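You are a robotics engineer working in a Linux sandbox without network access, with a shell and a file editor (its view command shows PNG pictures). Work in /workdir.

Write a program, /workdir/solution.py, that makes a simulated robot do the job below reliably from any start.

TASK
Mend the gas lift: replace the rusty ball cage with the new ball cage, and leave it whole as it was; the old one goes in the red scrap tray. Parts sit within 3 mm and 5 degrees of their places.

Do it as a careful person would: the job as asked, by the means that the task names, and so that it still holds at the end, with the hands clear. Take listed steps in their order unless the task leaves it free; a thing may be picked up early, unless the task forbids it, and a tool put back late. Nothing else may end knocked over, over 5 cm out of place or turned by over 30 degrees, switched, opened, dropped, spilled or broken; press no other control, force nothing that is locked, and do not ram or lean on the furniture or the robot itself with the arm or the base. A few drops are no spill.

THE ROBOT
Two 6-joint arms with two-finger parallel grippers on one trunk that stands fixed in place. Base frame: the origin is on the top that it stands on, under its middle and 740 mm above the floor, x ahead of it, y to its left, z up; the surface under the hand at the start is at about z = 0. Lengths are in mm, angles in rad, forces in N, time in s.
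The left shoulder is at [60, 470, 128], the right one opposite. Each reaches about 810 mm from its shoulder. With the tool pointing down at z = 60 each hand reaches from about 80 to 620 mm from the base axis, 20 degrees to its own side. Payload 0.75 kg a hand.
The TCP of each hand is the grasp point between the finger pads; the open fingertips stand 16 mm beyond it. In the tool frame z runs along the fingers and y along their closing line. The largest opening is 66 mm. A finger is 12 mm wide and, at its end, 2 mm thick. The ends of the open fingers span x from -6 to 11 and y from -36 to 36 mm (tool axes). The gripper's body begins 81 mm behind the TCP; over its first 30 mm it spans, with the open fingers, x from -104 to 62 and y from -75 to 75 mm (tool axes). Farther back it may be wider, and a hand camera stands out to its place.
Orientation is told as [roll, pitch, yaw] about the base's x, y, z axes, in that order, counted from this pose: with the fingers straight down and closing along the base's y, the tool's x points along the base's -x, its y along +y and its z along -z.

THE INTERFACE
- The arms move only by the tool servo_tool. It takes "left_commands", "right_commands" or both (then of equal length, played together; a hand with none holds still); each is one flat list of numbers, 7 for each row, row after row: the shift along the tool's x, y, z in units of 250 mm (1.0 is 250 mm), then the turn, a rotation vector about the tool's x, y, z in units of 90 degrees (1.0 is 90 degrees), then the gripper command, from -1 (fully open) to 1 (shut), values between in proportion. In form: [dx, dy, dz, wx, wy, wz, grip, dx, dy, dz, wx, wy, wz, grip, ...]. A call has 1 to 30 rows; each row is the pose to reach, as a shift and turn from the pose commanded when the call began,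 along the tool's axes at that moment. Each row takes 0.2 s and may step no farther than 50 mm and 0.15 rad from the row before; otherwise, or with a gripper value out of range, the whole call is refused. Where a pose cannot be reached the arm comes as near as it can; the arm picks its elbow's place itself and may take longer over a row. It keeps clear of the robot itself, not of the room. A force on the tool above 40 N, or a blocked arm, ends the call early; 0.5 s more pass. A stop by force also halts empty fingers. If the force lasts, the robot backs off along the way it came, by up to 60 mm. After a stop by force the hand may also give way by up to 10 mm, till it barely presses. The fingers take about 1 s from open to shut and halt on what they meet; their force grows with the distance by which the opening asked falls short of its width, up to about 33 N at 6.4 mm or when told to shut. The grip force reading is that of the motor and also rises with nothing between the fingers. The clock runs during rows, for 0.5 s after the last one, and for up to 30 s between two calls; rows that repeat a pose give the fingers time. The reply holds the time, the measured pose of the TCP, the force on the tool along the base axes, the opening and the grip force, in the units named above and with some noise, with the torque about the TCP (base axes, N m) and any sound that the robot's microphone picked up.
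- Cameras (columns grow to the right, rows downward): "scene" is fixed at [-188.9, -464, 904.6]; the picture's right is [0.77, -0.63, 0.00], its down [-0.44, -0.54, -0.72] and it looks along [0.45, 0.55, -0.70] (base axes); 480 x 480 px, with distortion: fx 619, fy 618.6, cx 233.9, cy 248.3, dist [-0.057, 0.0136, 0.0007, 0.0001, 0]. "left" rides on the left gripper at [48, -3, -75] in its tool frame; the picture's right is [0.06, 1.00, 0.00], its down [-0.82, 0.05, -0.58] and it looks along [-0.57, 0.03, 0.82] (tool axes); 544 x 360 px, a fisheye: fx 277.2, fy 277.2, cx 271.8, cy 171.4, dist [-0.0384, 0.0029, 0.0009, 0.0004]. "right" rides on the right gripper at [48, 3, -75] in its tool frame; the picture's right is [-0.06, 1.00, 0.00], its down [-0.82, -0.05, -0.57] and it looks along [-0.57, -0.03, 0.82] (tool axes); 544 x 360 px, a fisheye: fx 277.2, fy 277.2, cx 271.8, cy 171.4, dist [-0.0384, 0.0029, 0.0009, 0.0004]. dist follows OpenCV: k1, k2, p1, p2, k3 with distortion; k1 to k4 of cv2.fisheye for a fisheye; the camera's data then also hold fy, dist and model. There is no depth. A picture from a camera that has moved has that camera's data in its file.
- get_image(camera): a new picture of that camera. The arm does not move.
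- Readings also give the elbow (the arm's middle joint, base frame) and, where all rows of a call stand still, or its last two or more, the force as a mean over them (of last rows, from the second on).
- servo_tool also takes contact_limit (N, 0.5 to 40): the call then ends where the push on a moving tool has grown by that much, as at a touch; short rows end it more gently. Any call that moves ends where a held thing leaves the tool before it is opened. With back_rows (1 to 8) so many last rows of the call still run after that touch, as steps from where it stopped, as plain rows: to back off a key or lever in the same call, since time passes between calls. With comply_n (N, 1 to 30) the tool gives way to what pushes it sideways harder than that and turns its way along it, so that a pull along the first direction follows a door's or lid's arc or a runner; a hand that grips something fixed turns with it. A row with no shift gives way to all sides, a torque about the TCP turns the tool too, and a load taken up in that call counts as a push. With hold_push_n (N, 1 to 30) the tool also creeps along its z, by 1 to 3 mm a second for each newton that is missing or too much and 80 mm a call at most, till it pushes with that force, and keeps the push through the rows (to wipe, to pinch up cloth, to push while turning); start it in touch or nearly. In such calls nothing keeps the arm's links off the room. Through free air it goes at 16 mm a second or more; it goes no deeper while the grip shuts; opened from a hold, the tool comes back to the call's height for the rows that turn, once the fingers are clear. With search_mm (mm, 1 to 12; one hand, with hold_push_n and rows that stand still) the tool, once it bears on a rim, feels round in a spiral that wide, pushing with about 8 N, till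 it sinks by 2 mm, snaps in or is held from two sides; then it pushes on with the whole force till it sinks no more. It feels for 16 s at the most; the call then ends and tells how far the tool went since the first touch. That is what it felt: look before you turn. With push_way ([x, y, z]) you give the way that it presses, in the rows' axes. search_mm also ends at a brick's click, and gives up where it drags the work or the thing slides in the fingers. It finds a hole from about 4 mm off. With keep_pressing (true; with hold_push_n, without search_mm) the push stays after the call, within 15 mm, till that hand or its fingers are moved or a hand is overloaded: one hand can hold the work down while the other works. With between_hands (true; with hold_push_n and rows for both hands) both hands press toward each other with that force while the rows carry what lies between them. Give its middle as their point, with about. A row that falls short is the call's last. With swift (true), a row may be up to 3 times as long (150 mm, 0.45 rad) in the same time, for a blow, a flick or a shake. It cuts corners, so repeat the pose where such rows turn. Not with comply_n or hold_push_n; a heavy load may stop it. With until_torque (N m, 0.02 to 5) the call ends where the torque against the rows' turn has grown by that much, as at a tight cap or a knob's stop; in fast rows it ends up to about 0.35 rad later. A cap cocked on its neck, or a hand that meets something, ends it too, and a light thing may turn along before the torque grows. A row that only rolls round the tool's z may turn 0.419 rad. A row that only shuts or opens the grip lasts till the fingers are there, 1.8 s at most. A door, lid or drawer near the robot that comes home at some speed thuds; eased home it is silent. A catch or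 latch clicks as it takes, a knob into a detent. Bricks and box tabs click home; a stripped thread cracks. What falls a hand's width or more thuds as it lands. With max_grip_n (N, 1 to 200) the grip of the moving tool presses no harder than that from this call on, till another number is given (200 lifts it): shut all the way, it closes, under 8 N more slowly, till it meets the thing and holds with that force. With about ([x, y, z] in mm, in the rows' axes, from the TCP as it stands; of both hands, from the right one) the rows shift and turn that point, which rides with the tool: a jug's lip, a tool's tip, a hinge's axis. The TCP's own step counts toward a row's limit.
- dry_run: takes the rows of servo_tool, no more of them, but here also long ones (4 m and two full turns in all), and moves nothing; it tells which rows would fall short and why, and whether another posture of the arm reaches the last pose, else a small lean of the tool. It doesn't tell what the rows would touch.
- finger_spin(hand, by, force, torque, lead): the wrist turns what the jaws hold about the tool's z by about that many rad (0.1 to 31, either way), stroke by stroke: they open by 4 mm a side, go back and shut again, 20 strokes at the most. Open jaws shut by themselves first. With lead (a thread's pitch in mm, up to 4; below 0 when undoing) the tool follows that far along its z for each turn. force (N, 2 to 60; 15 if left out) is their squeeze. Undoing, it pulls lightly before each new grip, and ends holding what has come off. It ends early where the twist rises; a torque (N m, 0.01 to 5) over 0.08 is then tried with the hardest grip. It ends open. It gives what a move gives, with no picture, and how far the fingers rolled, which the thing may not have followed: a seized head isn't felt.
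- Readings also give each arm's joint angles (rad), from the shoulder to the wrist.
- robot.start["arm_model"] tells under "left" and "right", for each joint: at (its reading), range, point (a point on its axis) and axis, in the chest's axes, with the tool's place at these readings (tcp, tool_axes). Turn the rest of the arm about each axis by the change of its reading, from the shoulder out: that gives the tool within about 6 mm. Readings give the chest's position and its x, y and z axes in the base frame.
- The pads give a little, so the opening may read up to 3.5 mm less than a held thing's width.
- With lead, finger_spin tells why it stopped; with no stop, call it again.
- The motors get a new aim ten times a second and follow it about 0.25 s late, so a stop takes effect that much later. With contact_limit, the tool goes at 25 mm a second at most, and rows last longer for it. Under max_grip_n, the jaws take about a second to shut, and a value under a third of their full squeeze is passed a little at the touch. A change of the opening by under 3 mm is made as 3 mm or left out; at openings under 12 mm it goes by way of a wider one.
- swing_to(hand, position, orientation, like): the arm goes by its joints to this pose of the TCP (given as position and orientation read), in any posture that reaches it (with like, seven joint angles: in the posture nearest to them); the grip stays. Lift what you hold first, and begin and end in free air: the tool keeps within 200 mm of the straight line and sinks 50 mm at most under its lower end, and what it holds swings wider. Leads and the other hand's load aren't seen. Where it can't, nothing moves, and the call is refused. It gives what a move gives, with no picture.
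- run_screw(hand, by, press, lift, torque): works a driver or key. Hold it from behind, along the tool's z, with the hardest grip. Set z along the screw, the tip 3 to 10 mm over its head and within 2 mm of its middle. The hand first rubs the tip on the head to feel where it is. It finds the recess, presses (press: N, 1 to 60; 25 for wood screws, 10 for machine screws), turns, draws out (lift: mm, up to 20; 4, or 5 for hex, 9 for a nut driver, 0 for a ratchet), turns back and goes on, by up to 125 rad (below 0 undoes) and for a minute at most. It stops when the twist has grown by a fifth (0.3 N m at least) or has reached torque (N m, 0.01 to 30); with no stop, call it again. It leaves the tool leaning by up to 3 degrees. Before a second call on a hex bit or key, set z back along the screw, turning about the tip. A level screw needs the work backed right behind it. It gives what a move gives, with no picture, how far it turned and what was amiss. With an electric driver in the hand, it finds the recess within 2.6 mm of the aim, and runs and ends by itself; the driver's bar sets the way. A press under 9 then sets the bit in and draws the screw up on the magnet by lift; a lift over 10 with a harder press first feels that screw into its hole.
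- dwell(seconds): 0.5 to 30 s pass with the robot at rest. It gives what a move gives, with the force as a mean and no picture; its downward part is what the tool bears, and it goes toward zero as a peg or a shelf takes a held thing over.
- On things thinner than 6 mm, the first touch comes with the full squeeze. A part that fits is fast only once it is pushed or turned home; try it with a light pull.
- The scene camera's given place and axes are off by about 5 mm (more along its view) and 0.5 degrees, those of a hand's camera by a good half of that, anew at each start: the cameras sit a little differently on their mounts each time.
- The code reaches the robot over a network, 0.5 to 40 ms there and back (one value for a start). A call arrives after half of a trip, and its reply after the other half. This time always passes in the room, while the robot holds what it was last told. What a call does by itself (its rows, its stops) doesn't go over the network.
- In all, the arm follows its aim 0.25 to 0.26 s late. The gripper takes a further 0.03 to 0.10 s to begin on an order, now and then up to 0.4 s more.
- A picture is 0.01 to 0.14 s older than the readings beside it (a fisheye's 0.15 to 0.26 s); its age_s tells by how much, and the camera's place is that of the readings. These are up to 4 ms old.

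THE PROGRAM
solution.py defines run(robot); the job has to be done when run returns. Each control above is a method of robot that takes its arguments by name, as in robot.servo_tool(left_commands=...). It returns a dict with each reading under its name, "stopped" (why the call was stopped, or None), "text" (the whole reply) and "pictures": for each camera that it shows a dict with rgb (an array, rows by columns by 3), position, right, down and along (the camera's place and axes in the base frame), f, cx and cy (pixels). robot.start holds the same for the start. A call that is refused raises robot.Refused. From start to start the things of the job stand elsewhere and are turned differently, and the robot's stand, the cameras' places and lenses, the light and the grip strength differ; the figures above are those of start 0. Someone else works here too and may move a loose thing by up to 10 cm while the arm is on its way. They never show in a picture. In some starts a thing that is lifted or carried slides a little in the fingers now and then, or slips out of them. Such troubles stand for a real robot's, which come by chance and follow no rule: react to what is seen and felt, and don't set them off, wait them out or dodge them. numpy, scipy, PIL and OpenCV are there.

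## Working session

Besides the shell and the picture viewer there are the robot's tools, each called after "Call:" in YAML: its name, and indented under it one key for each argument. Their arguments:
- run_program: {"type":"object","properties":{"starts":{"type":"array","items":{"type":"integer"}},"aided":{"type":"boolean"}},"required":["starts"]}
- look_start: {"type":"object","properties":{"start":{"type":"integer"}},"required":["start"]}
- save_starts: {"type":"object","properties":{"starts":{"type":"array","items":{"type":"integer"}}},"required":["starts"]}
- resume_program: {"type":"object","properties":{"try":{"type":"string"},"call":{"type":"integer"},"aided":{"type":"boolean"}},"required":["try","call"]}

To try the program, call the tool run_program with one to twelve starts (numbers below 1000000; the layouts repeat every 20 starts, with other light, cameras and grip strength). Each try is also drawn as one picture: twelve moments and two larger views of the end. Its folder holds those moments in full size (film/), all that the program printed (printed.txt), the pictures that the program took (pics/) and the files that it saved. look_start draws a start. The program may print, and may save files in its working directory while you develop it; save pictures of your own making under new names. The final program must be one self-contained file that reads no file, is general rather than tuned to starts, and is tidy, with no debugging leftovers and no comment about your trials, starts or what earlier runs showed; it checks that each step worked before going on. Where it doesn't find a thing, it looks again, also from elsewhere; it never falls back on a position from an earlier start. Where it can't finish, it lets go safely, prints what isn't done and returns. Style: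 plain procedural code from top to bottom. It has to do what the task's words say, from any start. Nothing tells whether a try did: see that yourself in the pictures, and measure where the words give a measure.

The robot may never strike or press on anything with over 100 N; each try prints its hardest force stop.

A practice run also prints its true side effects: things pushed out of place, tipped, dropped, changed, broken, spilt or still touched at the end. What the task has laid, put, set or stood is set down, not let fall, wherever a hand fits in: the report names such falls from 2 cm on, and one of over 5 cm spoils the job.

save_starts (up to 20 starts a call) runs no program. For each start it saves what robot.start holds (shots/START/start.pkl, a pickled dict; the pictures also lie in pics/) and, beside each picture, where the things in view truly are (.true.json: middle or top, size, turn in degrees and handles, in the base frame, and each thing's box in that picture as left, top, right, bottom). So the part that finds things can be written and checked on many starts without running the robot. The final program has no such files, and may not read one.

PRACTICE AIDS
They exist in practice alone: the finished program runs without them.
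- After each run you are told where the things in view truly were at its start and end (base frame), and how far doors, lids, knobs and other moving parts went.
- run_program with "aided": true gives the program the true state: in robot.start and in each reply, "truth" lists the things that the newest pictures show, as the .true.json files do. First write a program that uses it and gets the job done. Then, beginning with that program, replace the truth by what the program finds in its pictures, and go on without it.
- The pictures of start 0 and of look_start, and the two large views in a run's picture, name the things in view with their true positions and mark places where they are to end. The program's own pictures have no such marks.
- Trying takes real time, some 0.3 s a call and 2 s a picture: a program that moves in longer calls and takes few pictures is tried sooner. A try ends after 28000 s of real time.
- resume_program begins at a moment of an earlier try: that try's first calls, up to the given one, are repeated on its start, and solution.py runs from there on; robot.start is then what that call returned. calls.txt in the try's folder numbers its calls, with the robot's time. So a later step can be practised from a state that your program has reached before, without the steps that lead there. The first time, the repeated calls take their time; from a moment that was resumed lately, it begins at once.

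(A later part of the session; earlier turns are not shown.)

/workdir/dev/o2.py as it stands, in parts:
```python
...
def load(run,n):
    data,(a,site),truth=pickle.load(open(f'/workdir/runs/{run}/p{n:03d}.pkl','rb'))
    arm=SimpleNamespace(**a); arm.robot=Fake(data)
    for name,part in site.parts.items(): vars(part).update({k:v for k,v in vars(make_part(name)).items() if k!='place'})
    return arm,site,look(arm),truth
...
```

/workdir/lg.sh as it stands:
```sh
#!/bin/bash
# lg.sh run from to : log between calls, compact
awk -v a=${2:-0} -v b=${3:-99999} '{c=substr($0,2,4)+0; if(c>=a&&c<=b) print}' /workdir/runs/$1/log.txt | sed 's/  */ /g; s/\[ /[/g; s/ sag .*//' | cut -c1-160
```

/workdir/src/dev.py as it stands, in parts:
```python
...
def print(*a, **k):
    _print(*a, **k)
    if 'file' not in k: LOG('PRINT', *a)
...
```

```bash
cd /workdir && cat src/e_job.py
```

```text
# ---------------------------------------------------------------- looking about

def make_part(name):
    seat, profile, hole, hold, width, colour = PARTS[name]
    column = name == 'column'
    return SimpleNamespace(name=name, seat=seat, profile=profile, hole=hole, hold=hold, width=width, tint=np.array(colour),
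                           radius=profile[0][0], height=profile[-1][1], place=None, dip=60 if column else 90,
                           point=TIP - [0, 0, 5 * column])


def around_shoulder(arm, distance, azimuth, z):
    return at_height(arm.points[0] + distance * level(azimuth), z)


def lookouts(arm, site, near=None):
    """Pictures from one place after another: first over a given place and round it, then over the whole table."""
    places = [around_shoulder(arm, distance, azimuth, 270) for distance, azimuth in LOOKOUTS]
    if near is not None:
        out, side = level(bearing(arm, near)), level(bearing(arm, near) + 90)
        places = [near + a * out + b * side + z * UP
                  for a, b, z in ((-25, 0, 70), (-80, 0, 150), (-130, 70, 150), (-130, -70, 150))] + places
    for place in places:
        if travel(arm, site, TIP, place, tool_axes(bearing(arm, place))):
            yield look(arm)


def find_lift(arm, site):
    """Calibrates the camera, notes the table's colour, and finds the lift by its cap and plate."""
    for distance, azimuth in ((240, 15), (280, 25), (220, 0)):
        must_travel(arm, site, TIP, around_shoulder(arm, distance, azimuth, 240), tool_axes(azimuth))
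        pic = look(arm)
        if calibrate_camera(arm, pic):
            break
    else:
        raise Trouble("the hand's camera does not show the fingers clearly")
    site.table = np.median(tint(pic.rgb[20:120, 170:370]), axis=(0, 1))
    cap = site.parts['cap']
    for distance, azimuth in LOOKOUTS:
        if travel(arm, site, TIP, around_shoulder(arm, distance, azimuth, 300), tool_axes(azimuth)):
            pic = look(arm)
            for foot in search(pic, cap, at_height(arm.p + 60 * level(azimuth), cap.seat), 160):
                site.centre = at_height(foot, 0)
                site.yaw, site.spread = plate_yaw(pic, site.centre), np.diag(np.r_[MISREADING, 20, 20, .06])
                x, share, spread = fit_lift(arm, pic, site, (36, 8))
                if share > .6:
                    return adopt(arm, pic, site, x, spread)
            site.centre = None
    raise Trouble('the gas lift was not found')


def look_at_lift(arm, site):
    """A picture of the lift, from which the arm's true pose is corrected."""
    pic = look(arm)
    for reaches in ((), (10,), (24, 8)):
        x, share, spread = fit_lift(arm, pic, site, reaches)
        if share > .55:
            adopt(arm, pic, site, x, spread)
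            return pic
    raise Missed('the lift does not look as it should')


def share_of(colour, pic, spot, radius):
    """How much of what shows of a round patch has this colour; all of it if nothing shows."""
    rgb, valid, X = top_view(pic, spot, radius, radius / 16)
    inside = valid & (np.linalg.norm(X - spot, axis=2) < radius)
    return np.mean(np.linalg.norm(tint(rgb[inside]) - colour, axis=1) < .07) if inside.sum() > 50 else 1.


def identify(pic, site, part, around, reach):
    """The foot of a part that the picture shows within reach of a place, or None."""
    others = [other.place for other in site.parts.values() if other is not part and other.place is not None]
    fits = []
    for z in (0, PEG_SEAT) if part.name == 'new cage' else (0,):
        for guess in search(pic, part, at_height(around, z), reach):
            foot, _, share = fit_part(pic, part, guess, UP, (6, 2, .02))
            if share > .5 and share_of(site.table, pic, foot, 70) > .15 and all(np.linalg.norm((foot - p)[:2]) > 15 for p in others):
                fits.append((share - np.linalg.norm(foot - around) / 1500, at_height(foot, z)))
    return max(fits, key=lambda fit: fit[0])[1] if fits else None


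def find_part(arm, site, part):
    """Finds a loose part and leaves the open fingers above it. Gives the tool's axes for taking it."""
    for pic in lookouts(arm, site, None if part.place is None else part.place + part.height * UP):
        around = at_height(pic.eye + .5 * pic.eye[2] * unit(at_height(pic.axes[:, 2], 0)), 0)
        foot = identify(pic, site, part, around, .8 * pic.eye[2])
        for _ in range(3):
            if foot is None:
                break
            part.place = foot
            R = choose_axes(arm, site, foot + part.hold * UP, [part.dip])
            if R is None or not travel(arm, site, part.point, foot + (part.height + 30) * UP, R):
                break
            foot = identify(look(arm), site, part, foot, 40)
            if foot is not None and np.linalg.norm(foot - part.place) < 10:
                part.place = foot
                return R
    raise Trouble(f'the {part.name} was not found within reach')


def spot_tray(pic):
    """The middle of the red tray's floor, if the picture shows all of the tray; else None."""
    rgb, valid, X = top_view(pic, at_height(pic.eye + 200 * unit(at_height(pic.axes[:, 2], 0)), 20), 340, 2)
    colour = tint(rgb)
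    red = ((colour[..., 0] > .52) & (colour[..., 1] < colour[..., 2] + .07) & valid).astype(np.uint8)
    red = cv2.morphologyEx(red, cv2.MORPH_OPEN, np.ones((5, 5)))
    for blob in cv2.findContours(red, cv2.RETR_EXTERNAL, cv2.CHAIN_APPROX_SIMPLE)[0]:
        (column, row), size, _ = cv2.minAreaRect(blob)
        if np.abs(np.sort(size) * 2 - TRAY_SIZE).max() < 18:
            return at_height(X[int(row), int(column)], TRAY_FLOOR), np.median(colour[red > 0], axis=0)
    return None


def hover_over_lift(arm, site, part):
    """Brings the open fingers over a part on the lift. Gives the part's foot as the picture shows it."""
    top = at_height(site.centre, max(ROD_TOP, part.seat + part.height) + 14)
    must_travel(arm, site, TIP, top, tool_axes(bearing(arm, top)))
    pic = look_at_lift(arm, site)
    rod = [(site.centre, UP, ROD)] * (part.hole > 0)
    return fit_part(pic, part, site.centre + part.seat * UP, UP, (.6, .2, .003), rod)[0]


# ---------------------------------------------------------------- handling the parts

def open_for(arm, part):
    set_grip(arm, part.width + 15)


def grasp(arm, part, foot, R, flat):
    """Lowers the open fingers round a part and shuts them; round a flat one, till they touch what it lies on."""
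    slide(arm, part.point, foot + (part.hold + 10) * UP, R)
    if part.name == 'column':
        foot = fit_part(look(arm), part, foot, UP, (4, 3, .005), reach=16)[0]
    if descend(arm, part.point, foot + (-8 if flat else part.hold) * UP):
        ease(arm)
        foot = at_height(foot, place_of(arm, TIP)[2] - .5) if flat else foot
    part.foot, part.axis = arm.R.T @ (at_height(place_of(arm, part.point), foot[2]) - arm.p), arm.R.T @ UP
    set_grip(arm, 0)
    if abs(arm.width - part.width) > (1.2 if part.height < 8 else 2.5):
        width = arm.width
        open_for(arm, part)
        rise(arm, part.height - part.hold + 20)
        raise Missed(f'the fingers shut to {width:.1f} mm, not on it')
    arm.held, part.place = part, None


def measure_load(arm, pic):
    """Measures how the held part sits in the fingers."""
    part = arm.held
    for spread, reach in (((1.5, .8, .03), 6), ((4, 4, .15), 24)):
        foot, axis, share = fit_part(pic, part, place_of(arm, part.foot), arm.R @ part.axis, spread, reach=reach)
        if share > .5:
            part.foot, part.axis = arm.R.T @ (foot - arm.p), arm.R.T @ axis
            return


def release(arm):
    part, arm.held = arm.held, None
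    ease(arm)
    open_for(arm, part)


def upright(arm, R):
    """Tool axes near the given ones in which the held part stands upright."""
    return turn(np.cross(R @ arm.held.axis, UP)) @ R


def take_off(arm, site, part):
    """Takes the topmost part off the lift."""
    open_for(arm, part)
    foot = hover_over_lift(arm, site, part)
    R = tool_axes(bearing(arm, foot), part.dip)
    if part.name == 'column':
        slide(arm, part.point, at_height(foot, ROD_TOP + 20), R)
    grasp(arm, part, foot, R, part.name == 'brass washer')
    site.stack.remove(part)
    slide(arm, part.foot, at_height(place_of(arm, part.foot), ROD_TOP + 14), R)


def pick_up(arm, site, part):
    """Takes a part from where it lies."""
    open_for(arm, part)
    R = find_part(arm, site, part)
    grasp(arm, part, part.place, R, part.place[2] == 0 and part.hold < 5)
    rise(arm, 35)


def set_down(arm, site, spot, R, colour):
    """Lowers the held part onto a place and lets go, if the place is bare and has this colour. Tells whether it did."""
    part = arm.held
    if R is None or not travel(arm, site, part.foot, spot + 110 * UP, R):
        return False
    pic = look(arm)
    measure_load(arm, pic)
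    if part.dip == 90 and share_of(colour, pic, spot - 5 * level(bearing(arm, spot)), 22) < .9:
        return False
    slide(arm, part.foot, spot + 12 * UP, upright(arm, R) if part.name == 'column' else R, 30)
    if not descend(arm, part.foot, spot - 12 * UP):
        rise(arm, 40)
        return False
    part.place = at_height(place_of(arm, part.foot), spot[2])
    release(arm)
    rise(arm, part.height - part.hold + 25)
    return True


def park(arm, site):
    """Sets the held part down on a free place of the table, the tall column beyond the others."""
    part = arm.held
    for distance in (420, 370) if part.height > 50 else (250, 315, 190):
        for azimuth in range(10 if part.height > 50 else 0, 66, 2):
            spot, things = around_shoulder(arm, distance, azimuth, 0), obstacles(site)
            if (np.linalg.norm(things[:, :2] - spot[:2], axis=1) > things[:, 2] + part.radius + 36).all():
                if set_down(arm, site, spot, choose_axes(arm, site, spot + part.hold * UP, [part.dip]), site.table):
                    return
    raise Trouble(f'there is no free place for the {part.name}')


def scrap(arm, site):
    """Sets the held part down in the scrap tray."""
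    for _ in range(3):
        spot, colour = next(filter(None, map(spot_tray, lookouts(arm, site))), (None, None))
        if spot is not None and set_down(arm, site, spot, choose_axes(arm, site, spot, [90, 75, 60]), colour):
            return
    raise Trouble('the scrap tray was not found within reach')


def pass_narrow(arm, site, R, top, bottom, height):
    """Feels the held part's way down the lift's axis, trying again a little aside where it meets an edge."""
    part = arm.held
    point = part.foot + height * part.axis
    for attempt in range(6 if part.name == 'column' else 4):
        axis = site.centre + height * UP + level(137 * attempt) * min(attempt, 1) * (1.8 if part.height > 30 else .9)
        if attempt or part.name == 'column':
            slide(arm, point, axis + top * UP, R)
        if not descend(arm, point, axis + bottom * UP, 6) or place_of(arm, part.foot)[2] < part.seat + 4.5:
            return True
    return False


def press_home(arm, site, part):
    """Presses on a push fit from above with the fingertips till it snaps in."""
    set_grip(arm, 12)
    top = site.centre + (part.seat + part.height) * UP
    descend(arm, TIP, top - 15 * UP, 31)
    if not arm.snapped:
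        print(f'The {part.name} was pressed hard but not heard to snap in.')
    ease(arm)
    slide(arm, TIP, top + 16 * UP)


def put_on(arm, site):
    """Lowers the held part to its seat on the lift, presses it home if it is a push fit, and lets go."""
    part, azimuth = arm.held, bearing(arm, site.centre)
    R, above = tool_axes(azimuth, part.dip), at_height(site.centre, ROD_TOP + 22)
    column = part.name == 'column'
    must_travel(arm, site, part.foot, above - 110 * column * (level(azimuth) + level(azimuth + 90)), R)
    measure_load(arm, look_at_lift(arm, site))
    if column:
        R = upright(arm, R)
        slide(arm, part.foot, above, R)
    if not all(pass_narrow(arm, site, R, *narrow) for narrow in (COLUMN_NARROWS if column else [(ROD_TOP + 9, part.seat - 7, 0)])):
        slide(arm, part.foot, above, R)
        raise Missed('it does not go down to its seat')
    if part.name in PUSH_FITS and not arm.snapped:
        descend(arm, part.foot, at_height(site.centre, part.seat - 3), 14)
    release(arm)
    site.stack.append(part)
    slide(arm, TIP, at_height(place_of(arm, TIP), max(ROD_TOP, part.seat + part.height) + 14))
    if part.name in PUSH_FITS and not arm.snapped:
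        press_home(arm, site, part)


def carry(arm, site, name, deliver):
    """Takes a part from the lift or the table and delivers it, beginning anew where a step fails."""
    part = site.parts[name]
    for _ in range(6):
        try:
            if arm.held is None:
                (take_off if part in site.stack else pick_up)(arm, site, part)
            return deliver(arm, site)
        except Missed as missed:
            print(f'{name}: {missed}; trying again')
            if isinstance(missed, Slipped) and np.linalg.norm(part.place - site.centre) < 4 and arm.p[2] < ROD_TOP + 16 + part.hold:
                part.place = None
                site.stack.append(part)
    raise Trouble(f'the {name} could not be moved')


# ---------------------------------------------------------------- the job

def run(robot):
    arm = make_arm(robot, 'right')
    parts = {name: make_part(name) for name in PARTS}
    covering = ['cap', 'clip', 'brass washer', 'column', 'fibre washer', 'race']
    site = SimpleNamespace(parts=parts, centre=None, offset=arm.offset, stack=[parts[name] for name in ['rusty cage'] + covering[::-1]])
    steps = [(name, park) for name in covering] + [('rusty cage', scrap)]
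    steps += [(name, put_on) for name in ['new cage'] + covering[::-1]]
    try:
        find_lift(arm, site)
        while steps:
            carry(arm, site, *steps[0])
            del steps[0]
        travel(arm, site, np.zeros(3), *arm.home)
    except Trouble as trouble:
        print('Stopped:', trouble)
```

```bash
cd /workdir && ls runs | tail -8; ./lg.sh 023_start1 0 400 | grep -v nudge | head -150
```

```text
019_start0
020_start0
021_start0
022_start0
023_start1
023_start2
023_start5
023_start9
[1 1.9] travel True [291.7 -407.8 240.0] miss [0.3 1.7 -0.0] [-0.1 -0.2 0.4]
[2 1.9] look p001 tip [292.0 -406.1 240.0] w 66.0
[2 1.9] calib True [45.0 3.6 -73.9]
[3 5.3] travel True [234.8 -190.0 300.0] miss [0.9 -0.5 -5.1] [-1.4 0.2 -0.2]
[4 5.3] look p002 tip [235.7 -190.6 294.9] w 66.0
[4 5.3] fit_lift 0.24 moves tip by [10.0 -1.6 3.2] off [0.6 -0.2 -0.4 -3.6 -0.9 0.7] [109.6 -168.5]
[4 5.3] fit_lift 0.18 moves tip by [-2.3 -18.8 -6.1] off [0.9 0.5 1.1 -3.7 4.2 -1.1] [275.1 -222.2]
[4 5.3] fit_lift 0.24 moves tip by [-47.5 -14.8 6.2] off [-0.5 0.2 0.1 10.5 10.0 6.1] [226.5 -111.3]
[4 5.3] fit_lift 0.16 moves tip by [-14.3 -8.0 -10.7] off [-0.9 0.7 1.6 3.6 3.3 0.3] [112.8 -138.1]
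[5 8.6] travel True [143.1 -78.6 300.0] miss [0.1 1.0 -4.6] [-0.8 -0.3 -0.1]
[6 8.6] look p003 tip [143.2 -77.7 295.4] w 66.0
[6 8.6] fit_lift 0.29 moves tip by [1.0 7.0 8.2] off [0.1 -0.5 -1.0 -0.0 -1.8 -1.4] [16.9 -75.4]
[6 8.6] fit_lift 0.12 moves tip by [-2.0 5.7 5.7] off [1.5 -0.3 -0.7 -2.0 -1.2 -0.8] [141.1 57.1]
[6 8.6] fit_lift 0.24 moves tip by [-8.3 -10.5 -8.0] off [-1.1 0.5 1.2 4.0 2.9 0.2] [57.0 -77.9]
[6 8.6] fit_lift 0.24 moves tip by [-1.3 7.9 -11.2] off [0.1 0.8 1.1 0.7 -1.9 -0.2] [196.5 119.5]
[7 11.8] travel True [266.5 -81.4 300.0] miss [3.1 -2.3 1.5] [0.1 -0.4 -0.2]
[8 11.8] look p004 tip [269.6 -83.7 301.5] w 66.0
[8 11.8] fit_lift 0.84 moves tip by [1.8 -2.3 1.2] off [0.3 -0.1 -0.1 -1.6 0.3 -0.0] [359.3 -160.5]
[8 11.8] ===== cap park real 15
[9 13.1] grip 67.4 -> 66.0 tip [271.4 -86.0 303.0] F [-5.1 -9.0 -9.2]
[10 15.2] travel True [359.3 -160.5 274.0] miss [2.9 1.8 -2.6] [-0.3 -0.1 0.0]
[11 15.2] look p005 tip [362.2 -158.7 271.4] w 66.0
[11 15.2] fit_lift 0.81 moves tip by [0.9 -0.4 -0.3] off [0.3 -0.1 -0.1 -1.8 0.2 -0.5] [360.1 -159.9]
[11 15.2] fit_part cap 0.82 [360.1 -159.9 225.0] d [-0.0 0.0 -0.0] tilt [0.0 0.0]
[12 17.1] slide [360.1 -159.9 247.0] miss [1.1 0.5 -3.7] F [3.0 4.1 1.6]
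[12 17.1] descend [361.2 -159.3 243.3] to [360.1 -159.9 237.0] () F [3.0 4.1 1.6]
[20 22.9] descended False miss [0.1 -0.3 -0.3]
[21 24.5] grip 0 -> 51.2 tip [360.0 -160.1 236.5] F [5.9 5.5 6.3]
[22 24.5] TEXT ['heard: pop']
[22 26.4] slide [360.0 -160.1 263.5] miss [0.3 -1.0 2.5] F [-4.4 -4.1 -5.5]
[23 31.4] travel True [309.9 -469.9 110.0] miss [-0.4 0.4 2.1] [0.4 -1.1 -0.4]
[24 31.4] look p006 tip [309.1 -469.5 123.8] w 51.2
[24 31.4] fit_part cap 0.82 [309.2 -469.4 112.5] d [-0.3 0.1 0.4] tilt [-1.8 -0.6]
[24 31.4] load cap [2.6 0.1 27.3] [0.7 -0.2]
[24 31.4] share_of 1.00 [304.9 -469.9 0.0]
[25 33.4] slide [309.9 -469.9 12.0] miss [0.0 0.8 1.4] F [2.3 -0.1 0.3]
[25 33.4] descend [309.9 -469.1 13.4] to [309.9 -469.9 -12.0] () F [2.3 -0.1 0.3]
[33 39.4] descended True miss [1.7 -0.1 11.3]
[34 40.2] ease tip [310.7 -470.3 10.5] F [-1.2 0.8 -1.4]
[35 41.3] grip 67.4 -> 66.0 tip [310.6 -470.5 10.6] F [-2.5 -0.1 -1.5]
[36 43.4] slide [310.6 -470.5 58.6] miss [-0.1 0.2 2.2] F [-4.1 0.6 -2.1]
[36 43.4] ===== clip park real 54
[37 44.7] grip 35 -> 35.1 tip [310.9 -470.3 61.7] F [-5.6 0.9 -2.4]
[38 49.9] travel True [360.1 -159.9 263.5] miss [-0.5 0.0 -0.5] [-0.2 -0.0 0.0]
[39 49.9] look p007 tip [359.6 -159.9 263.0] w 35.1
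[39 49.9] fit_lift 0.58 moves tip by [0.3 0.3 -1.8] off [0.3 0.0 0.2 -1.8 -0.0 -0.5] [360.1 -160.0]
[39 49.9] fit_part clip 0.61 [360.4 -160.3 238.0] d [0.3 -0.4 0.0] tilt [0.0 -0.0]
[40 51.3] slide [360.4 -160.3 249.5] miss [1.5 1.5 -6.0] F [4.5 5.1 4.3]
[40 51.3] descend [361.9 -158.9 243.5] to [360.4 -160.3 239.5] () F [4.5 5.1 4.3]
[43 53.5] descended False miss [-0.2 -0.2 0.3]
[44 54.9] grip 0 -> 20.8 tip [360.2 -159.5 239.5] F [7.5 6.9 11.6]
[45 54.9] TEXT ['heard: pop']
[45 56.6] slide [360.2 -159.5 263.5] miss [1.8 1.7 -13.2] F [1.5 2.2 -2.3]
[46 61.0] travel True [297.7 -392.6 110.0] miss [0.9 0.7 4.6] [0.4 -1.5 -0.2]
[47 61.0] look p008 tip [298.5 -391.9 116.5] w 20.8
[47 61.0] fit_part clip 0.60 [298.1 -392.1 114.6] d [-0.5 -0.2 -0.0] tilt [-4.8 -1.4]
[47 61.0] load clip [3.0 -0.0 17.9] [3.4 0.1]
[47 61.0] share_of 1.00 [292.9 -394.2 0.0]
[48 63.0] slide [297.7 -392.6 12.0] miss [0.9 -2.4 0.8] F [4.3 2.3 0.3]
[48 63.0] descend [298.6 -395.1 12.8] to [297.7 -392.6 -12.0] () F [4.3 2.3 0.3]
[56 68.8] descended True miss [2.0 0.5 11.5]
[57 69.5] ease tip [300.0 -393.0 1.6] F [-1.7 -0.4 -1.5]
[58 70.6] grip 35 -> 34.8 tip [300.1 -393.1 1.6] F [0.6 0.9 0.4]
[59 72.4] slide [300.1 -393.1 34.7] miss [-0.2 -0.6 1.6] F [-2.5 -0.7 -3.6]
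[59 72.4] ===== brass washer park real 81
[60 73.5] grip 41.4 -> 41.9 tip [300.5 -393.6 36.8] F [-3.7 -0.3 -3.3]
[61 78.2] travel True [360.1 -160.0 263.5] miss [-0.9 1.5 0.4] [-0.0 -0.4 0.2]
[62 78.2] look p009 tip [359.2 -158.5 263.9] w 41.9
[62 78.2] fit_lift 0.67 moves tip by [0.3 -0.0 0.4] off [0.3 -0.1 0.3 -1.8 -0.2 -0.7] [360.1 -159.9]
[62 78.2] fit_part brass washer 0.61 [360.0 -160.4 233.0] d [-0.1 -0.4 0.0] tilt [-0.0 -0.0]
[63 79.9] slide [360.0 -160.4 243.0] miss [2.2 0.7 -7.6] F [4.2 4.2 2.6]
[63 79.9] descend [362.1 -159.7 235.4] to [360.0 -160.4 225.0] () F [4.2 4.2 2.6]
[66 82.0] descended True miss [0.1 0.3 7.8]
[67 82.8] ease tip [360.2 -160.3 232.9] F [-0.3 0.3 -2.0]
[68 83.9] grip 0 -> 26.8 tip [360.2 -160.6 233.2] F [-1.4 -0.5 0.6]
[69 85.6] slide [360.2 -160.6 263.5] miss [0.1 0.5 -1.8] F [-4.6 -5.5 -7.5]
[70 89.6] travel True [271.9 -337.4 110.0] miss [-0.5 -1.1 -2.2] [0.1 0.0 -0.1]
[71 89.6] look p010 tip [271.4 -338.5 108.3] w 26.8
[71 89.6] fit_part brass washer 0.69 [271.6 -338.4 107.9] d [0.2 0.1 0.1] tilt [-1.7 -1.3]
[71 89.6] load brass washer [2.3 -0.0 16.4] [2.1 -0.1]
[71 89.6] share_of 1.00 [267.7 -340.1 0.0]
[72 91.6] slide [271.9 -337.4 12.0] miss [1.6 -0.2 1.2] F [-0.9 -0.5 -0.1]
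[72 91.6] descend [273.5 -337.6 13.2] to [271.9 -337.4 -12.0] () F [-0.9 -0.5 -0.1]
[79 96.7] descended True miss [0.4 0.2 11.8]
[80 97.4] ease tip [272.2 -337.2 0.3] F [-4.0 0.1 4.6]
[81 98.6] grip 41.4 -> 41.6 tip [273.4 -338.6 0.7] F [-2.2 -2.8 0.0]
[82 100.3] slide [273.4 -338.6 29.5] miss [0.6 -0.8 1.7] F [-2.2 -1.8 -3.7]
[82 100.3] ===== column park real 117
[83 101.6] grip 64 -> 63.7 tip [274.4 -339.0 31.5] F [-3.0 -2.3 -1.6]
[84 106.2] travel True [360.1 -159.9 263.5] miss [-1.0 -1.1 2.1] [0.2 -0.2 -0.0]
[85 106.2] look p011 tip [359.1 -161.0 265.6] w 63.7
[85 106.2] fit_lift 0.69 moves tip by [-0.5 -0.2 -0.1] off [0.3 -0.1 0.3 -1.8 -0.1 -0.9] [360.0 -159.9]
[85 106.2] fit_part column 0.69 [360.1 -160.1 73.0] d [0.0 -0.2 -0.0] tilt [-0.0 0.1]
[86 108.6] slide [360.1 -160.1 269.5] miss [0.8 2.2 -7.6] F [5.2 5.2 5.0]
[87 111.1] slide [360.1 -160.1 188.0] miss [0.1 0.1 -2.6] F [4.4 3.5 2.9]
[88 111.1] look p012 tip [361.9 -158.2 181.1] w 63.7
[88 111.1] fit_part column 0.85 [358.8 -161.5 72.0] d [-1.3 -1.4 -1.0] tilt [0.1 0.2]
[88 111.1] descend [360.2 -160.0 185.4] to [358.8 -161.5 177.0] () F [4.4 3.5 2.9]
[93 114.8] descended False miss [-0.7 -1.2 -1.0]
[94 116.1] grip 0 -> 48.1 tip [359.5 -161.0 171.5] F [2.4 1.6 -0.4]
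[95 120.5] slide [357.7 -162.7 263.5] miss [-1.1 -0.4 -1.8] F [0.2 -0.5 -3.4]
[96 124.9] travel True [473.5 -397.0 110.0] miss [-0.1 -0.1 -2.4] [0.3 0.0 -0.1]
[97 124.9] look p013 tip [474.8 -397.8 207.2] w 48.1
[97 124.9] fit_part column 0.87 [477.2 -396.4 108.9] d [3.8 0.6 1.4] tilt [-1.6 -0.9]
[97 124.9] load column [49.4 0.4 102.4] [-27.1 -0.3]
[98 126.8] slide [473.5 -397.0 12.0] miss [0.3 -0.1 -0.5] F [3.9 -0.7 -0.8]
[98 126.8] descend [473.8 -397.1 11.5] to [473.5 -397.0 -12.0] () F [3.9 -0.7 -0.8]
[106 132.8] descended True miss [1.9 1.0 12.7]
[107 133.6] ease tip [472.3 -397.8 99.0] F [-0.4 0.1 -3.9]
[108 133.6] TEXT ['heard: thud']
[108 134.7] grip 64 -> 64.2 tip [472.4 -397.7 99.2] F [-0.5 1.3 -1.3]
[109 137.4] slide [472.4 -397.7 178.7] miss [-0.5 1.1 6.8] F [-3.9 -0.9 -2.6]
[109 137.4] ===== fibre washer park real 172
[110 138.8] grip 37.7 -> 38.2 tip [472.3 -397.1 185.9] F [-4.1 -0.4 -3.8]
[111 142.9] travel True [360.0 -159.9 263.5] miss [-1.4 0.3 2.2] [0.3 -0.6 0.1]
[112 142.9] look p014 tip [358.6 -159.6 265.7] w 38.2
[112 142.9] fit_lift 0.67 moves tip by [0.3 -0.1 1.0] off [0.3 -0.1 0.1 -1.9 0.0 -0.8] [360.1 -159.9]
[112 142.9] fit_part fibre washer 0.75 [359.4 -161.1 226.0] d [-0.7 -1.2 -0.0] tilt [-0.0 -0.0]
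[113 144.8] slide [359.4 -161.1 237.2] miss [2.6 0.5 -5.6] F [2.8 3.2 2.5]
[113 144.8] descend [362.0 -160.6 231.5] to [359.4 -161.1 227.2] () F [2.8 3.2 2.5]
[117 147.7] descended False miss [-0.5 0.4 0.1]
[118 149.0] grip 0 -> 7.8 tip [359.3 -160.7 227.1] F [2.3 4.5 5.1]
[119 150.3] grip 37.7 -> 37.7 tip [359.4 -161.2 226.3] F [5.6 5.6 4.8]
[120 151.8] slide [359.4 -161.2 248.5] miss [-0.1 0.1 0.5] F [-7.0 -7.2 -6.6]
[120 151.8] PRINT fibre washer: the fingers shut to 7.8 mm, not on it; trying again
[121 152.8] grip 37.7 -> 37.7 tip [359.3 -161.0 249.4] F [-6.8 -7.1 -6.5]
[122 154.1] travel True [360.1 -159.9 263.5] miss [1.0 0.8 -0.2] [-0.0 -0.0 0.1]
[123 154.1] look p015 tip [361.0 -159.1 263.3] w 37.7
[123 154.1] fit_lift 0.65 moves tip by [-0.2 -0.1 -0.1] off [0.3 -0.0 0.0 -1.9 0.1 -0.8] [360.1 -159.9]
[123 154.1] fit_part fibre washer 0.74 [359.5 -160.7 226.0] d [-0.5 -0.8 -0.0] tilt [-0.0 -0.0]
[124 155.9] slide [359.5 -160.7 237.2] miss [0.8 0.8 -5.7] F [5.2 5.1 3.6]
[124 155.9] descend [360.3 -160.0 231.5] to [359.5 -160.7 227.2] () F [5.2 5.1 3.6]
[127 158.1] descended False miss [0.0 -0.0 -0.2]
[128 159.7] grip 0 -> 7.8 tip [359.3 -160.7 226.8] F [5.6 7.6 5.6]
[129 161.0] grip 37.7 -> 37.7 tip [360.4 -161.6 226.9] F [4.9 4.1 4.6]
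[130 162.5] slide [360.4 -161.6 249.1] miss [-0.7 -0.9 2.4] F [-3.2 -2.9 -4.9]
[130 162.5] PRINT fibre washer: the fingers shut to 7.8 mm, not on it; trying again
[131 163.4] grip 37.7 -> 37.7 tip [360.3 -161.5 251.7] F [3.2 2.7 2.9]
[132 164.8] travel True [360.1 -159.9 263.5] miss [-0.1 0.8 -1.3] [-0.3 0.0 -0.1]
[133 164.8] look p016 tip [360.0 -159.1 262.2] w 37.7
[133 164.8] fit_lift 0.65 moves tip by [0.1 0.4 -0.0] off [0.4 -0.0 0.0 -2.0 0.1 -0.8] [360.1 -159.9]
[133 164.8] fit_part fibre washer 0.72 [359.5 -160.6 226.0] d [-0.6 -0.7 -0.0] tilt [-0.0 -0.0]
[134 166.6] slide [359.5 -160.6 237.2] miss [1.4 -0.1 -6.9] F [4.0 3.6 1.7]
[134 166.6] descend [360.9 -160.8 230.3] to [359.5 -160.6 227.2] () F [4.0 3.6 1.7]
[141 171.7] descended False miss [-0.6 0.8 -0.8]
[142 173.2] grip 0 -> 7.8 tip [359.4 -160.4 226.3] F [5.3 3.8 2.5]
[143 174.6] grip 37.7 -> 37.7 tip [358.9 -160.1 226.3] F [3.3 4.1 1.7]
[144 176.1] slide [358.9 -160.1 248.5] miss [-1.0 -1.2 6.0] F [-7.5 -7.1 -6.6]
[144 176.1] PRINT fibre washer: the fingers shut to 7.8 mm, not on it; trying again
[145 177.0] grip 37.7 -> 37.7 tip [358.1 -161.2 254.8] F [-5.7 -6.5 -6.2]
```

```bash
cd /workdir && cat dev/pv.py dev/o2.py; cat runs/023_start1/printed.txt; ls runs/023_start1 | head -50
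```

```text
#!/usr/bin/env python3
# pv.py run cols scale crop|- n n n ... : montage of pNNN.pkl pictures -> v/out.png
import sys,pickle,cv2,numpy as np
run,cols,sc,crop=sys.argv[1:5]; cols=int(cols); sc=float(sc); ims=[]
for n in sys.argv[5:]:
    r=run
    if ':' in n: r,n=n.split(':')
    im=pickle.load(open(f'/workdir/runs/{r}/p{int(n):03d}.pkl','rb'))[0]['rgb'][...,::-1].copy()
    if crop!='-': x0,y0,x1,y1=map(int,crop.split(',')); im=im[y0:y1,x0:x1]
    im=cv2.resize(im,None,fx=sc,fy=sc,interpolation=cv2.INTER_CUBIC if sc>1 else cv2.INTER_AREA)
    cv2.putText(im,n,(4,14),0,.5,(0,255,255),1); ims.append(im)
while len(ims)%cols: ims.append(ims[0]*0)
cv2.imwrite('/workdir/v/out.png',np.vstack([np.hstack(ims[i:i+cols]) for i in range(0,len(ims),cols)]))
import sys,pickle,numpy as np,cv2
src=''.join(open(f'/workdir/src/{n}.py').read() for n in ('a_base','b_vision','c_find','d_move','e_job'))
exec(src)
np.set_printoptions(precision=2,suppress=True,linewidth=200)
class Fake:
    def __init__(s,data): s.data=data
    def get_image(s,camera): return {'pictures':{camera:s.data}}
def load(run,n):
    data,(a,site),truth=pickle.load(open(f'/workdir/runs/{run}/p{n:03d}.pkl','rb'))
    arm=SimpleNamespace(**a); arm.robot=Fake(data)
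    for name,part in site.parts.items(): vars(part).update({k:v for k,v in vars(make_part(name)).items() if k!='place'})
    return arm,site,look(arm),truth
def draw(pic,X,im=None,col=(0,0,255),sc=2):
    if im is None: im=cv2.resize(pic.data['rgb'][...,::-1].copy(),None,fx=sc,fy=sc,interpolation=cv2.INTER_CUBIC)
    for u,v in pixels(pic,X):
        u,v=int(round((u+.5)*sc-.5)),int(round((v+.5)*sc-.5))
        if 0<=u<im.shape[1] and 0<=v<im.shape[0]: cv2.circle(im,(u,v),1,col,-1)
    return im
fibre washer: the fingers shut to 7.8 mm, not on it; trying again
fibre washer: the fingers shut to 7.8 mm, not on it; trying again
fibre washer: the fingers shut to 7.8 mm, not on it; trying again
fibre washer: the fingers shut to 7.8 mm, not on it; trying again
fibre washer: the fingers shut to 7.8 mm, not on it; trying again
fibre washer: the fingers shut to 7.8 mm, not on it; trying again
Stopped: the fibre washer could not be moved
calls.txt
film
film.png
follow.txt
log.txt
p001.pkl
p002.pkl
p003.pkl
p004.pkl
p005.pkl
p006.pkl
p007.pkl
p008.pkl
p009.pkl
p010.pkl
p011.pkl
p012.pkl
p013.pkl
p014.pkl
p015.pkl
p016.pkl
p017.pkl
p018.pkl
p019.pkl
pics
printed.txt
s_109.pkl
s_36.pkl
s_59.pkl
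s_8.pkl
s_82.pkl
solution.py
```

```bash
cd /workdir && python3 dev/pv.py 023_start1 2 1.3 - 11 12 13 14; python3 - <<'E'
import pickle
for n in (11,12,13,14,15):
    d,_,t=pickle.load(open(f'/workdir/runs/023_start1/p{n:03d}.pkl','rb'))
    print(n,[(x['name'],x.get('centre') or x.get('top'),x.get('tilt')) for x in t if 'arm' not in x['name']])
E
```

```text
11 [('new ball cage', [238.0, 12.0, 22.0], 0), ('outer column', [358.0, -158.0, 153.0], 0), ('brass washer', [272.0, -334.0, 2.0], 0), ('retaining clip', [300.0, -391.0, 5.0], 0), ('column end cap', [310.0, -468.0, 18.0], 0), ('red scrap tray', [366.0, -19.0, 4.0], None), ('scrap tray', [366.0, -19.0, 14.0], 0), ('gas lift leaflet', [611.0, 3.0, 133.0], 0), ('pad plate', [491.0, 378.0, 21.0], 0), ('height trigger', [298.0, 738.0, 31.0], 0), ('post collar', [363.0, 778.0, 24.0], 0)]
12 [('new ball cage', [238.0, 12.0, 22.0], 0), ('outer column', [358.0, -158.0, 153.0], 0), ('column end cap', [310.0, -468.0, 18.0], 0), ('red scrap tray', [366.0, -19.0, 4.0], None), ('scrap tray', [366.0, -19.0, 14.0], 0), ('gas lift leaflet', [611.0, 3.0, 133.0], 0), ('pad plate', [491.0, 378.0, 21.0], 0), ('height trigger', [298.0, 738.0, 31.0], 0), ('post collar', [363.0, 778.0, 24.0], 0)]
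13 [('new ball cage', [238.0, 12.0, 22.0], 0), ('outer column', [474.0, -394.0, 189.0], 2), ('column end cap', [310.0, -468.0, 18.0], 0), ('red scrap tray', [366.0, -19.0, 4.0], None), ('pad plate', [491.0, 378.0, 21.0], 0), ('height trigger', [298.0, 738.0, 31.0], 0), ('post collar', [363.0, 778.0, 24.0], 0), ('gas lift leaflet', [611.0, 3.0, 133.0], 0), ('scrap tray', [366.0, -19.0, 14.0], 0)]
14 [('bearing race', [358.0, -157.0, 214.0], 0), ('new ball cage', [238.0, 12.0, 22.0], 0), ('bearing race', [358.0, -157.0, 224.0], 0), ('outer column', [473.0, -394.0, 80.0], 0), ('brass washer', [272.0, -334.0, 2.0], 0), ('retaining clip', [300.0, -391.0, 5.0], 0), ('column end cap', [310.0, -468.0, 18.0], 0), ('red scrap tray', [366.0, -19.0, 4.0], None), ('scrap tray', [366.0, -19.0, 14.0], 0), ('gas lift leaflet', [611.0, 3.0, 133.0], 0), ('pad plate', [491.0, 378.0, 21.0], 0), ('height trigger', [298.0, 738.0, 31.0], 0), ('post collar', [363.0, 778.0, 24.0], 0)]
15 [('bearing race', [358.0, -157.0, 214.0], 0), ('new ball cage', [238.0, 12.0, 22.0], 0), ('bearing race', [358.0, -157.0, 224.0], 0), ('outer column', [473.0, -394.0, 80.0], 0), ('brass washer', [272.0, -334.0, 2.0], 0), ('retaining clip', [300.0, -391.0, 5.0], 0), ('column end cap', [310.0, -468.0, 18.0], 0), ('red scrap tray', [366.0, -19.0, 4.0], None), ('scrap tray', [366.0, -19.0, 14.0], 0), ('gas lift leaflet', [611.0, 3.0, 133.0], 0), ('pad plate', [491.0, 378.0, 21.0], 0), ('height trigger', [298.0, 738.0, 31.0], 0), ('post collar', [363.0, 778.0, 24.0], 0)]
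```

View /workdir/v/out.png

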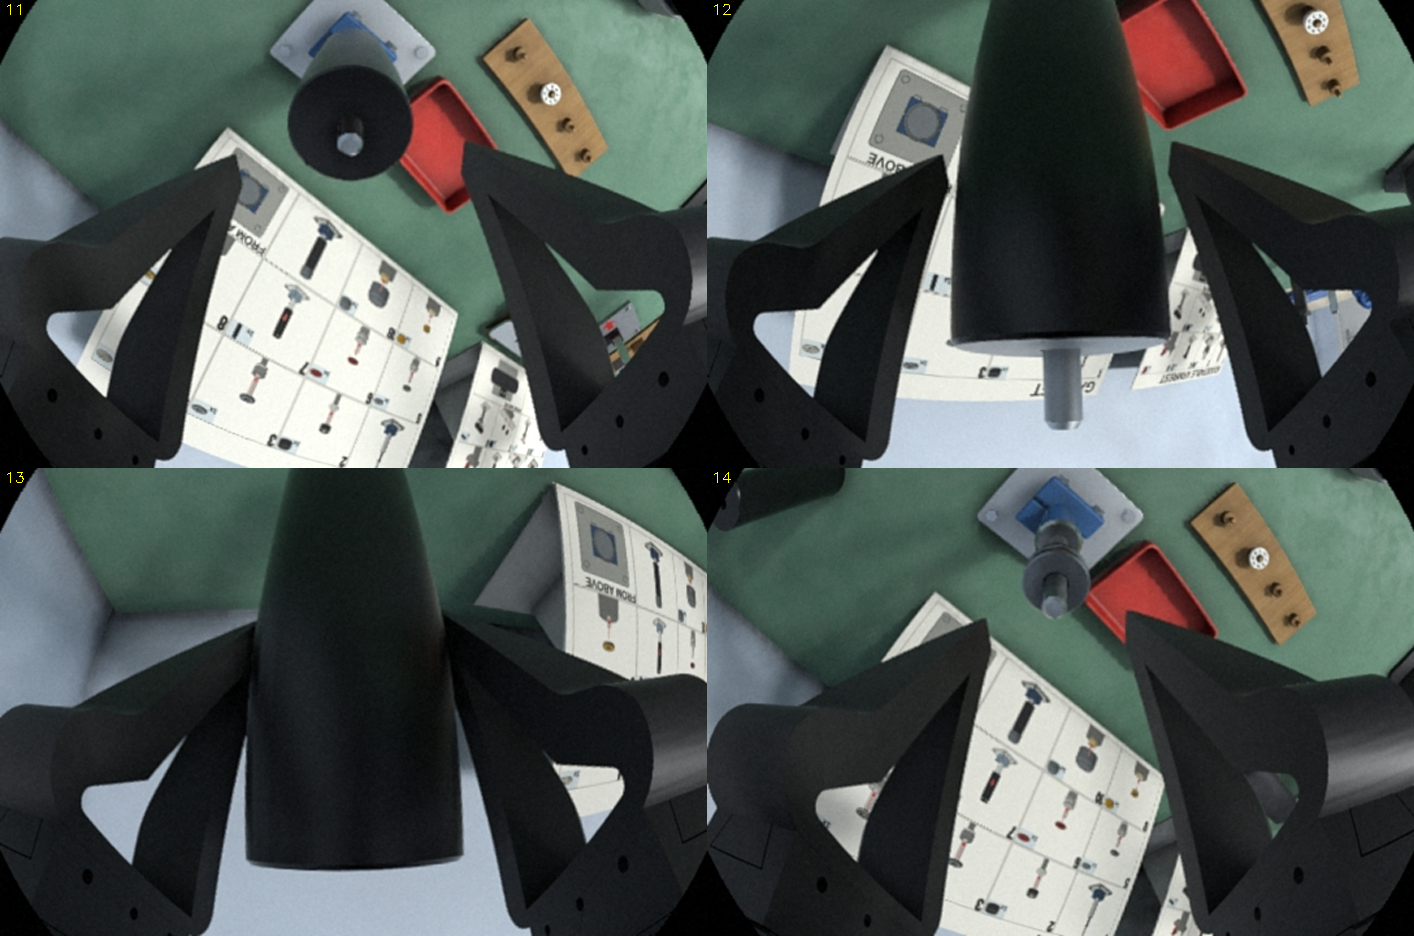

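```bash
cd /workdir && ls runs/023_start1/film runs/023_start1/pics | head -60; grep -n TEXT runs/023_start*/log.txt runs/017_start0/log.txt; sed -n 100,115p runs/023_start1/calls.txt
```

```text
runs/023_start1/film:
00_0s.png
01_17s.png
02_31s.png
03_50s.png
04_68s.png
05_80s.png
06_97s.png
07_112s.png
08_134s.png
09_161s.png
10_180s.png
11_208s.png

runs/023_start1/pics:
000_left.json
000_left.png
000_right.json
000_right.png
000_scene.json
000_scene.png
002_right.json
002_right.png
005_right.json
005_right.png
007_right.json
007_right.png
010_right.json
010_right.png
013_right.json
013_right.png
029_right.json
029_right.png
047_right.json
047_right.png
056_right.json
056_right.png
074_right.json
074_right.png
085_right.json
085_right.png
102_right.json
102_right.png
105_right.json
105_right.png
116_right.json
116_right.png
134_right.json
134_right.png
146_right.json
146_right.png
157_right.json
157_right.png
172_right.json
172_right.png
185_right.json
185_right.png
196_right.json
196_right.png
runs/023_start1/log.txt:37:[  22   24.5] TEXT ['heard: pop']
runs/023_start1/log.txt:71:[  45   54.9] TEXT ['heard: pop']
runs/023_start1/log.txt:160:[ 108  133.6] TEXT ['heard: thud']
runs/023_start2/log.txt:22:[  15   15.8] TEXT ['heard: pop']
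runs/023_start2/log.txt:54:[  36   45.5] TEXT ['heard: pop']
runs/023_start2/log.txt:294:[ 197  268.1] TEXT ['heard: thud']
runs/023_start5/log.txt:24:[  17   17.1] TEXT ['heard: pop']
runs/023_start5/log.txt:61:[  43   51.1] TEXT ['heard: pop']
runs/023_start9/log.txt:22:[  11   13.8] TEXT ['heard: pop']
runs/023_start9/log.txt:54:[  32   43.8] TEXT ['heard: pop']
runs/017_start0/log.txt:21:[  13   13.3] TEXT ['heard: pop']
runs/017_start0/log.txt:54:[  36   43.5] TEXT ['heard: pop']
100 128.3 s servo_tool
101 129.0 s servo_tool
102 129.7 s servo_tool
103 130.5 s servo_tool
104 131.2 s servo_tool
105 132.1 s servo_tool
106 132.8 s servo_tool
107 133.6 s servo_tool
108 134.7 s servo_tool
109 137.4 s servo_tool
110 138.8 s servo_tool
111 142.9 s servo_tool
112 142.9 s get_image
113 144.8 s servo_tool
114 145.5 s servo_tool
115 146.2 s servo_tool
```

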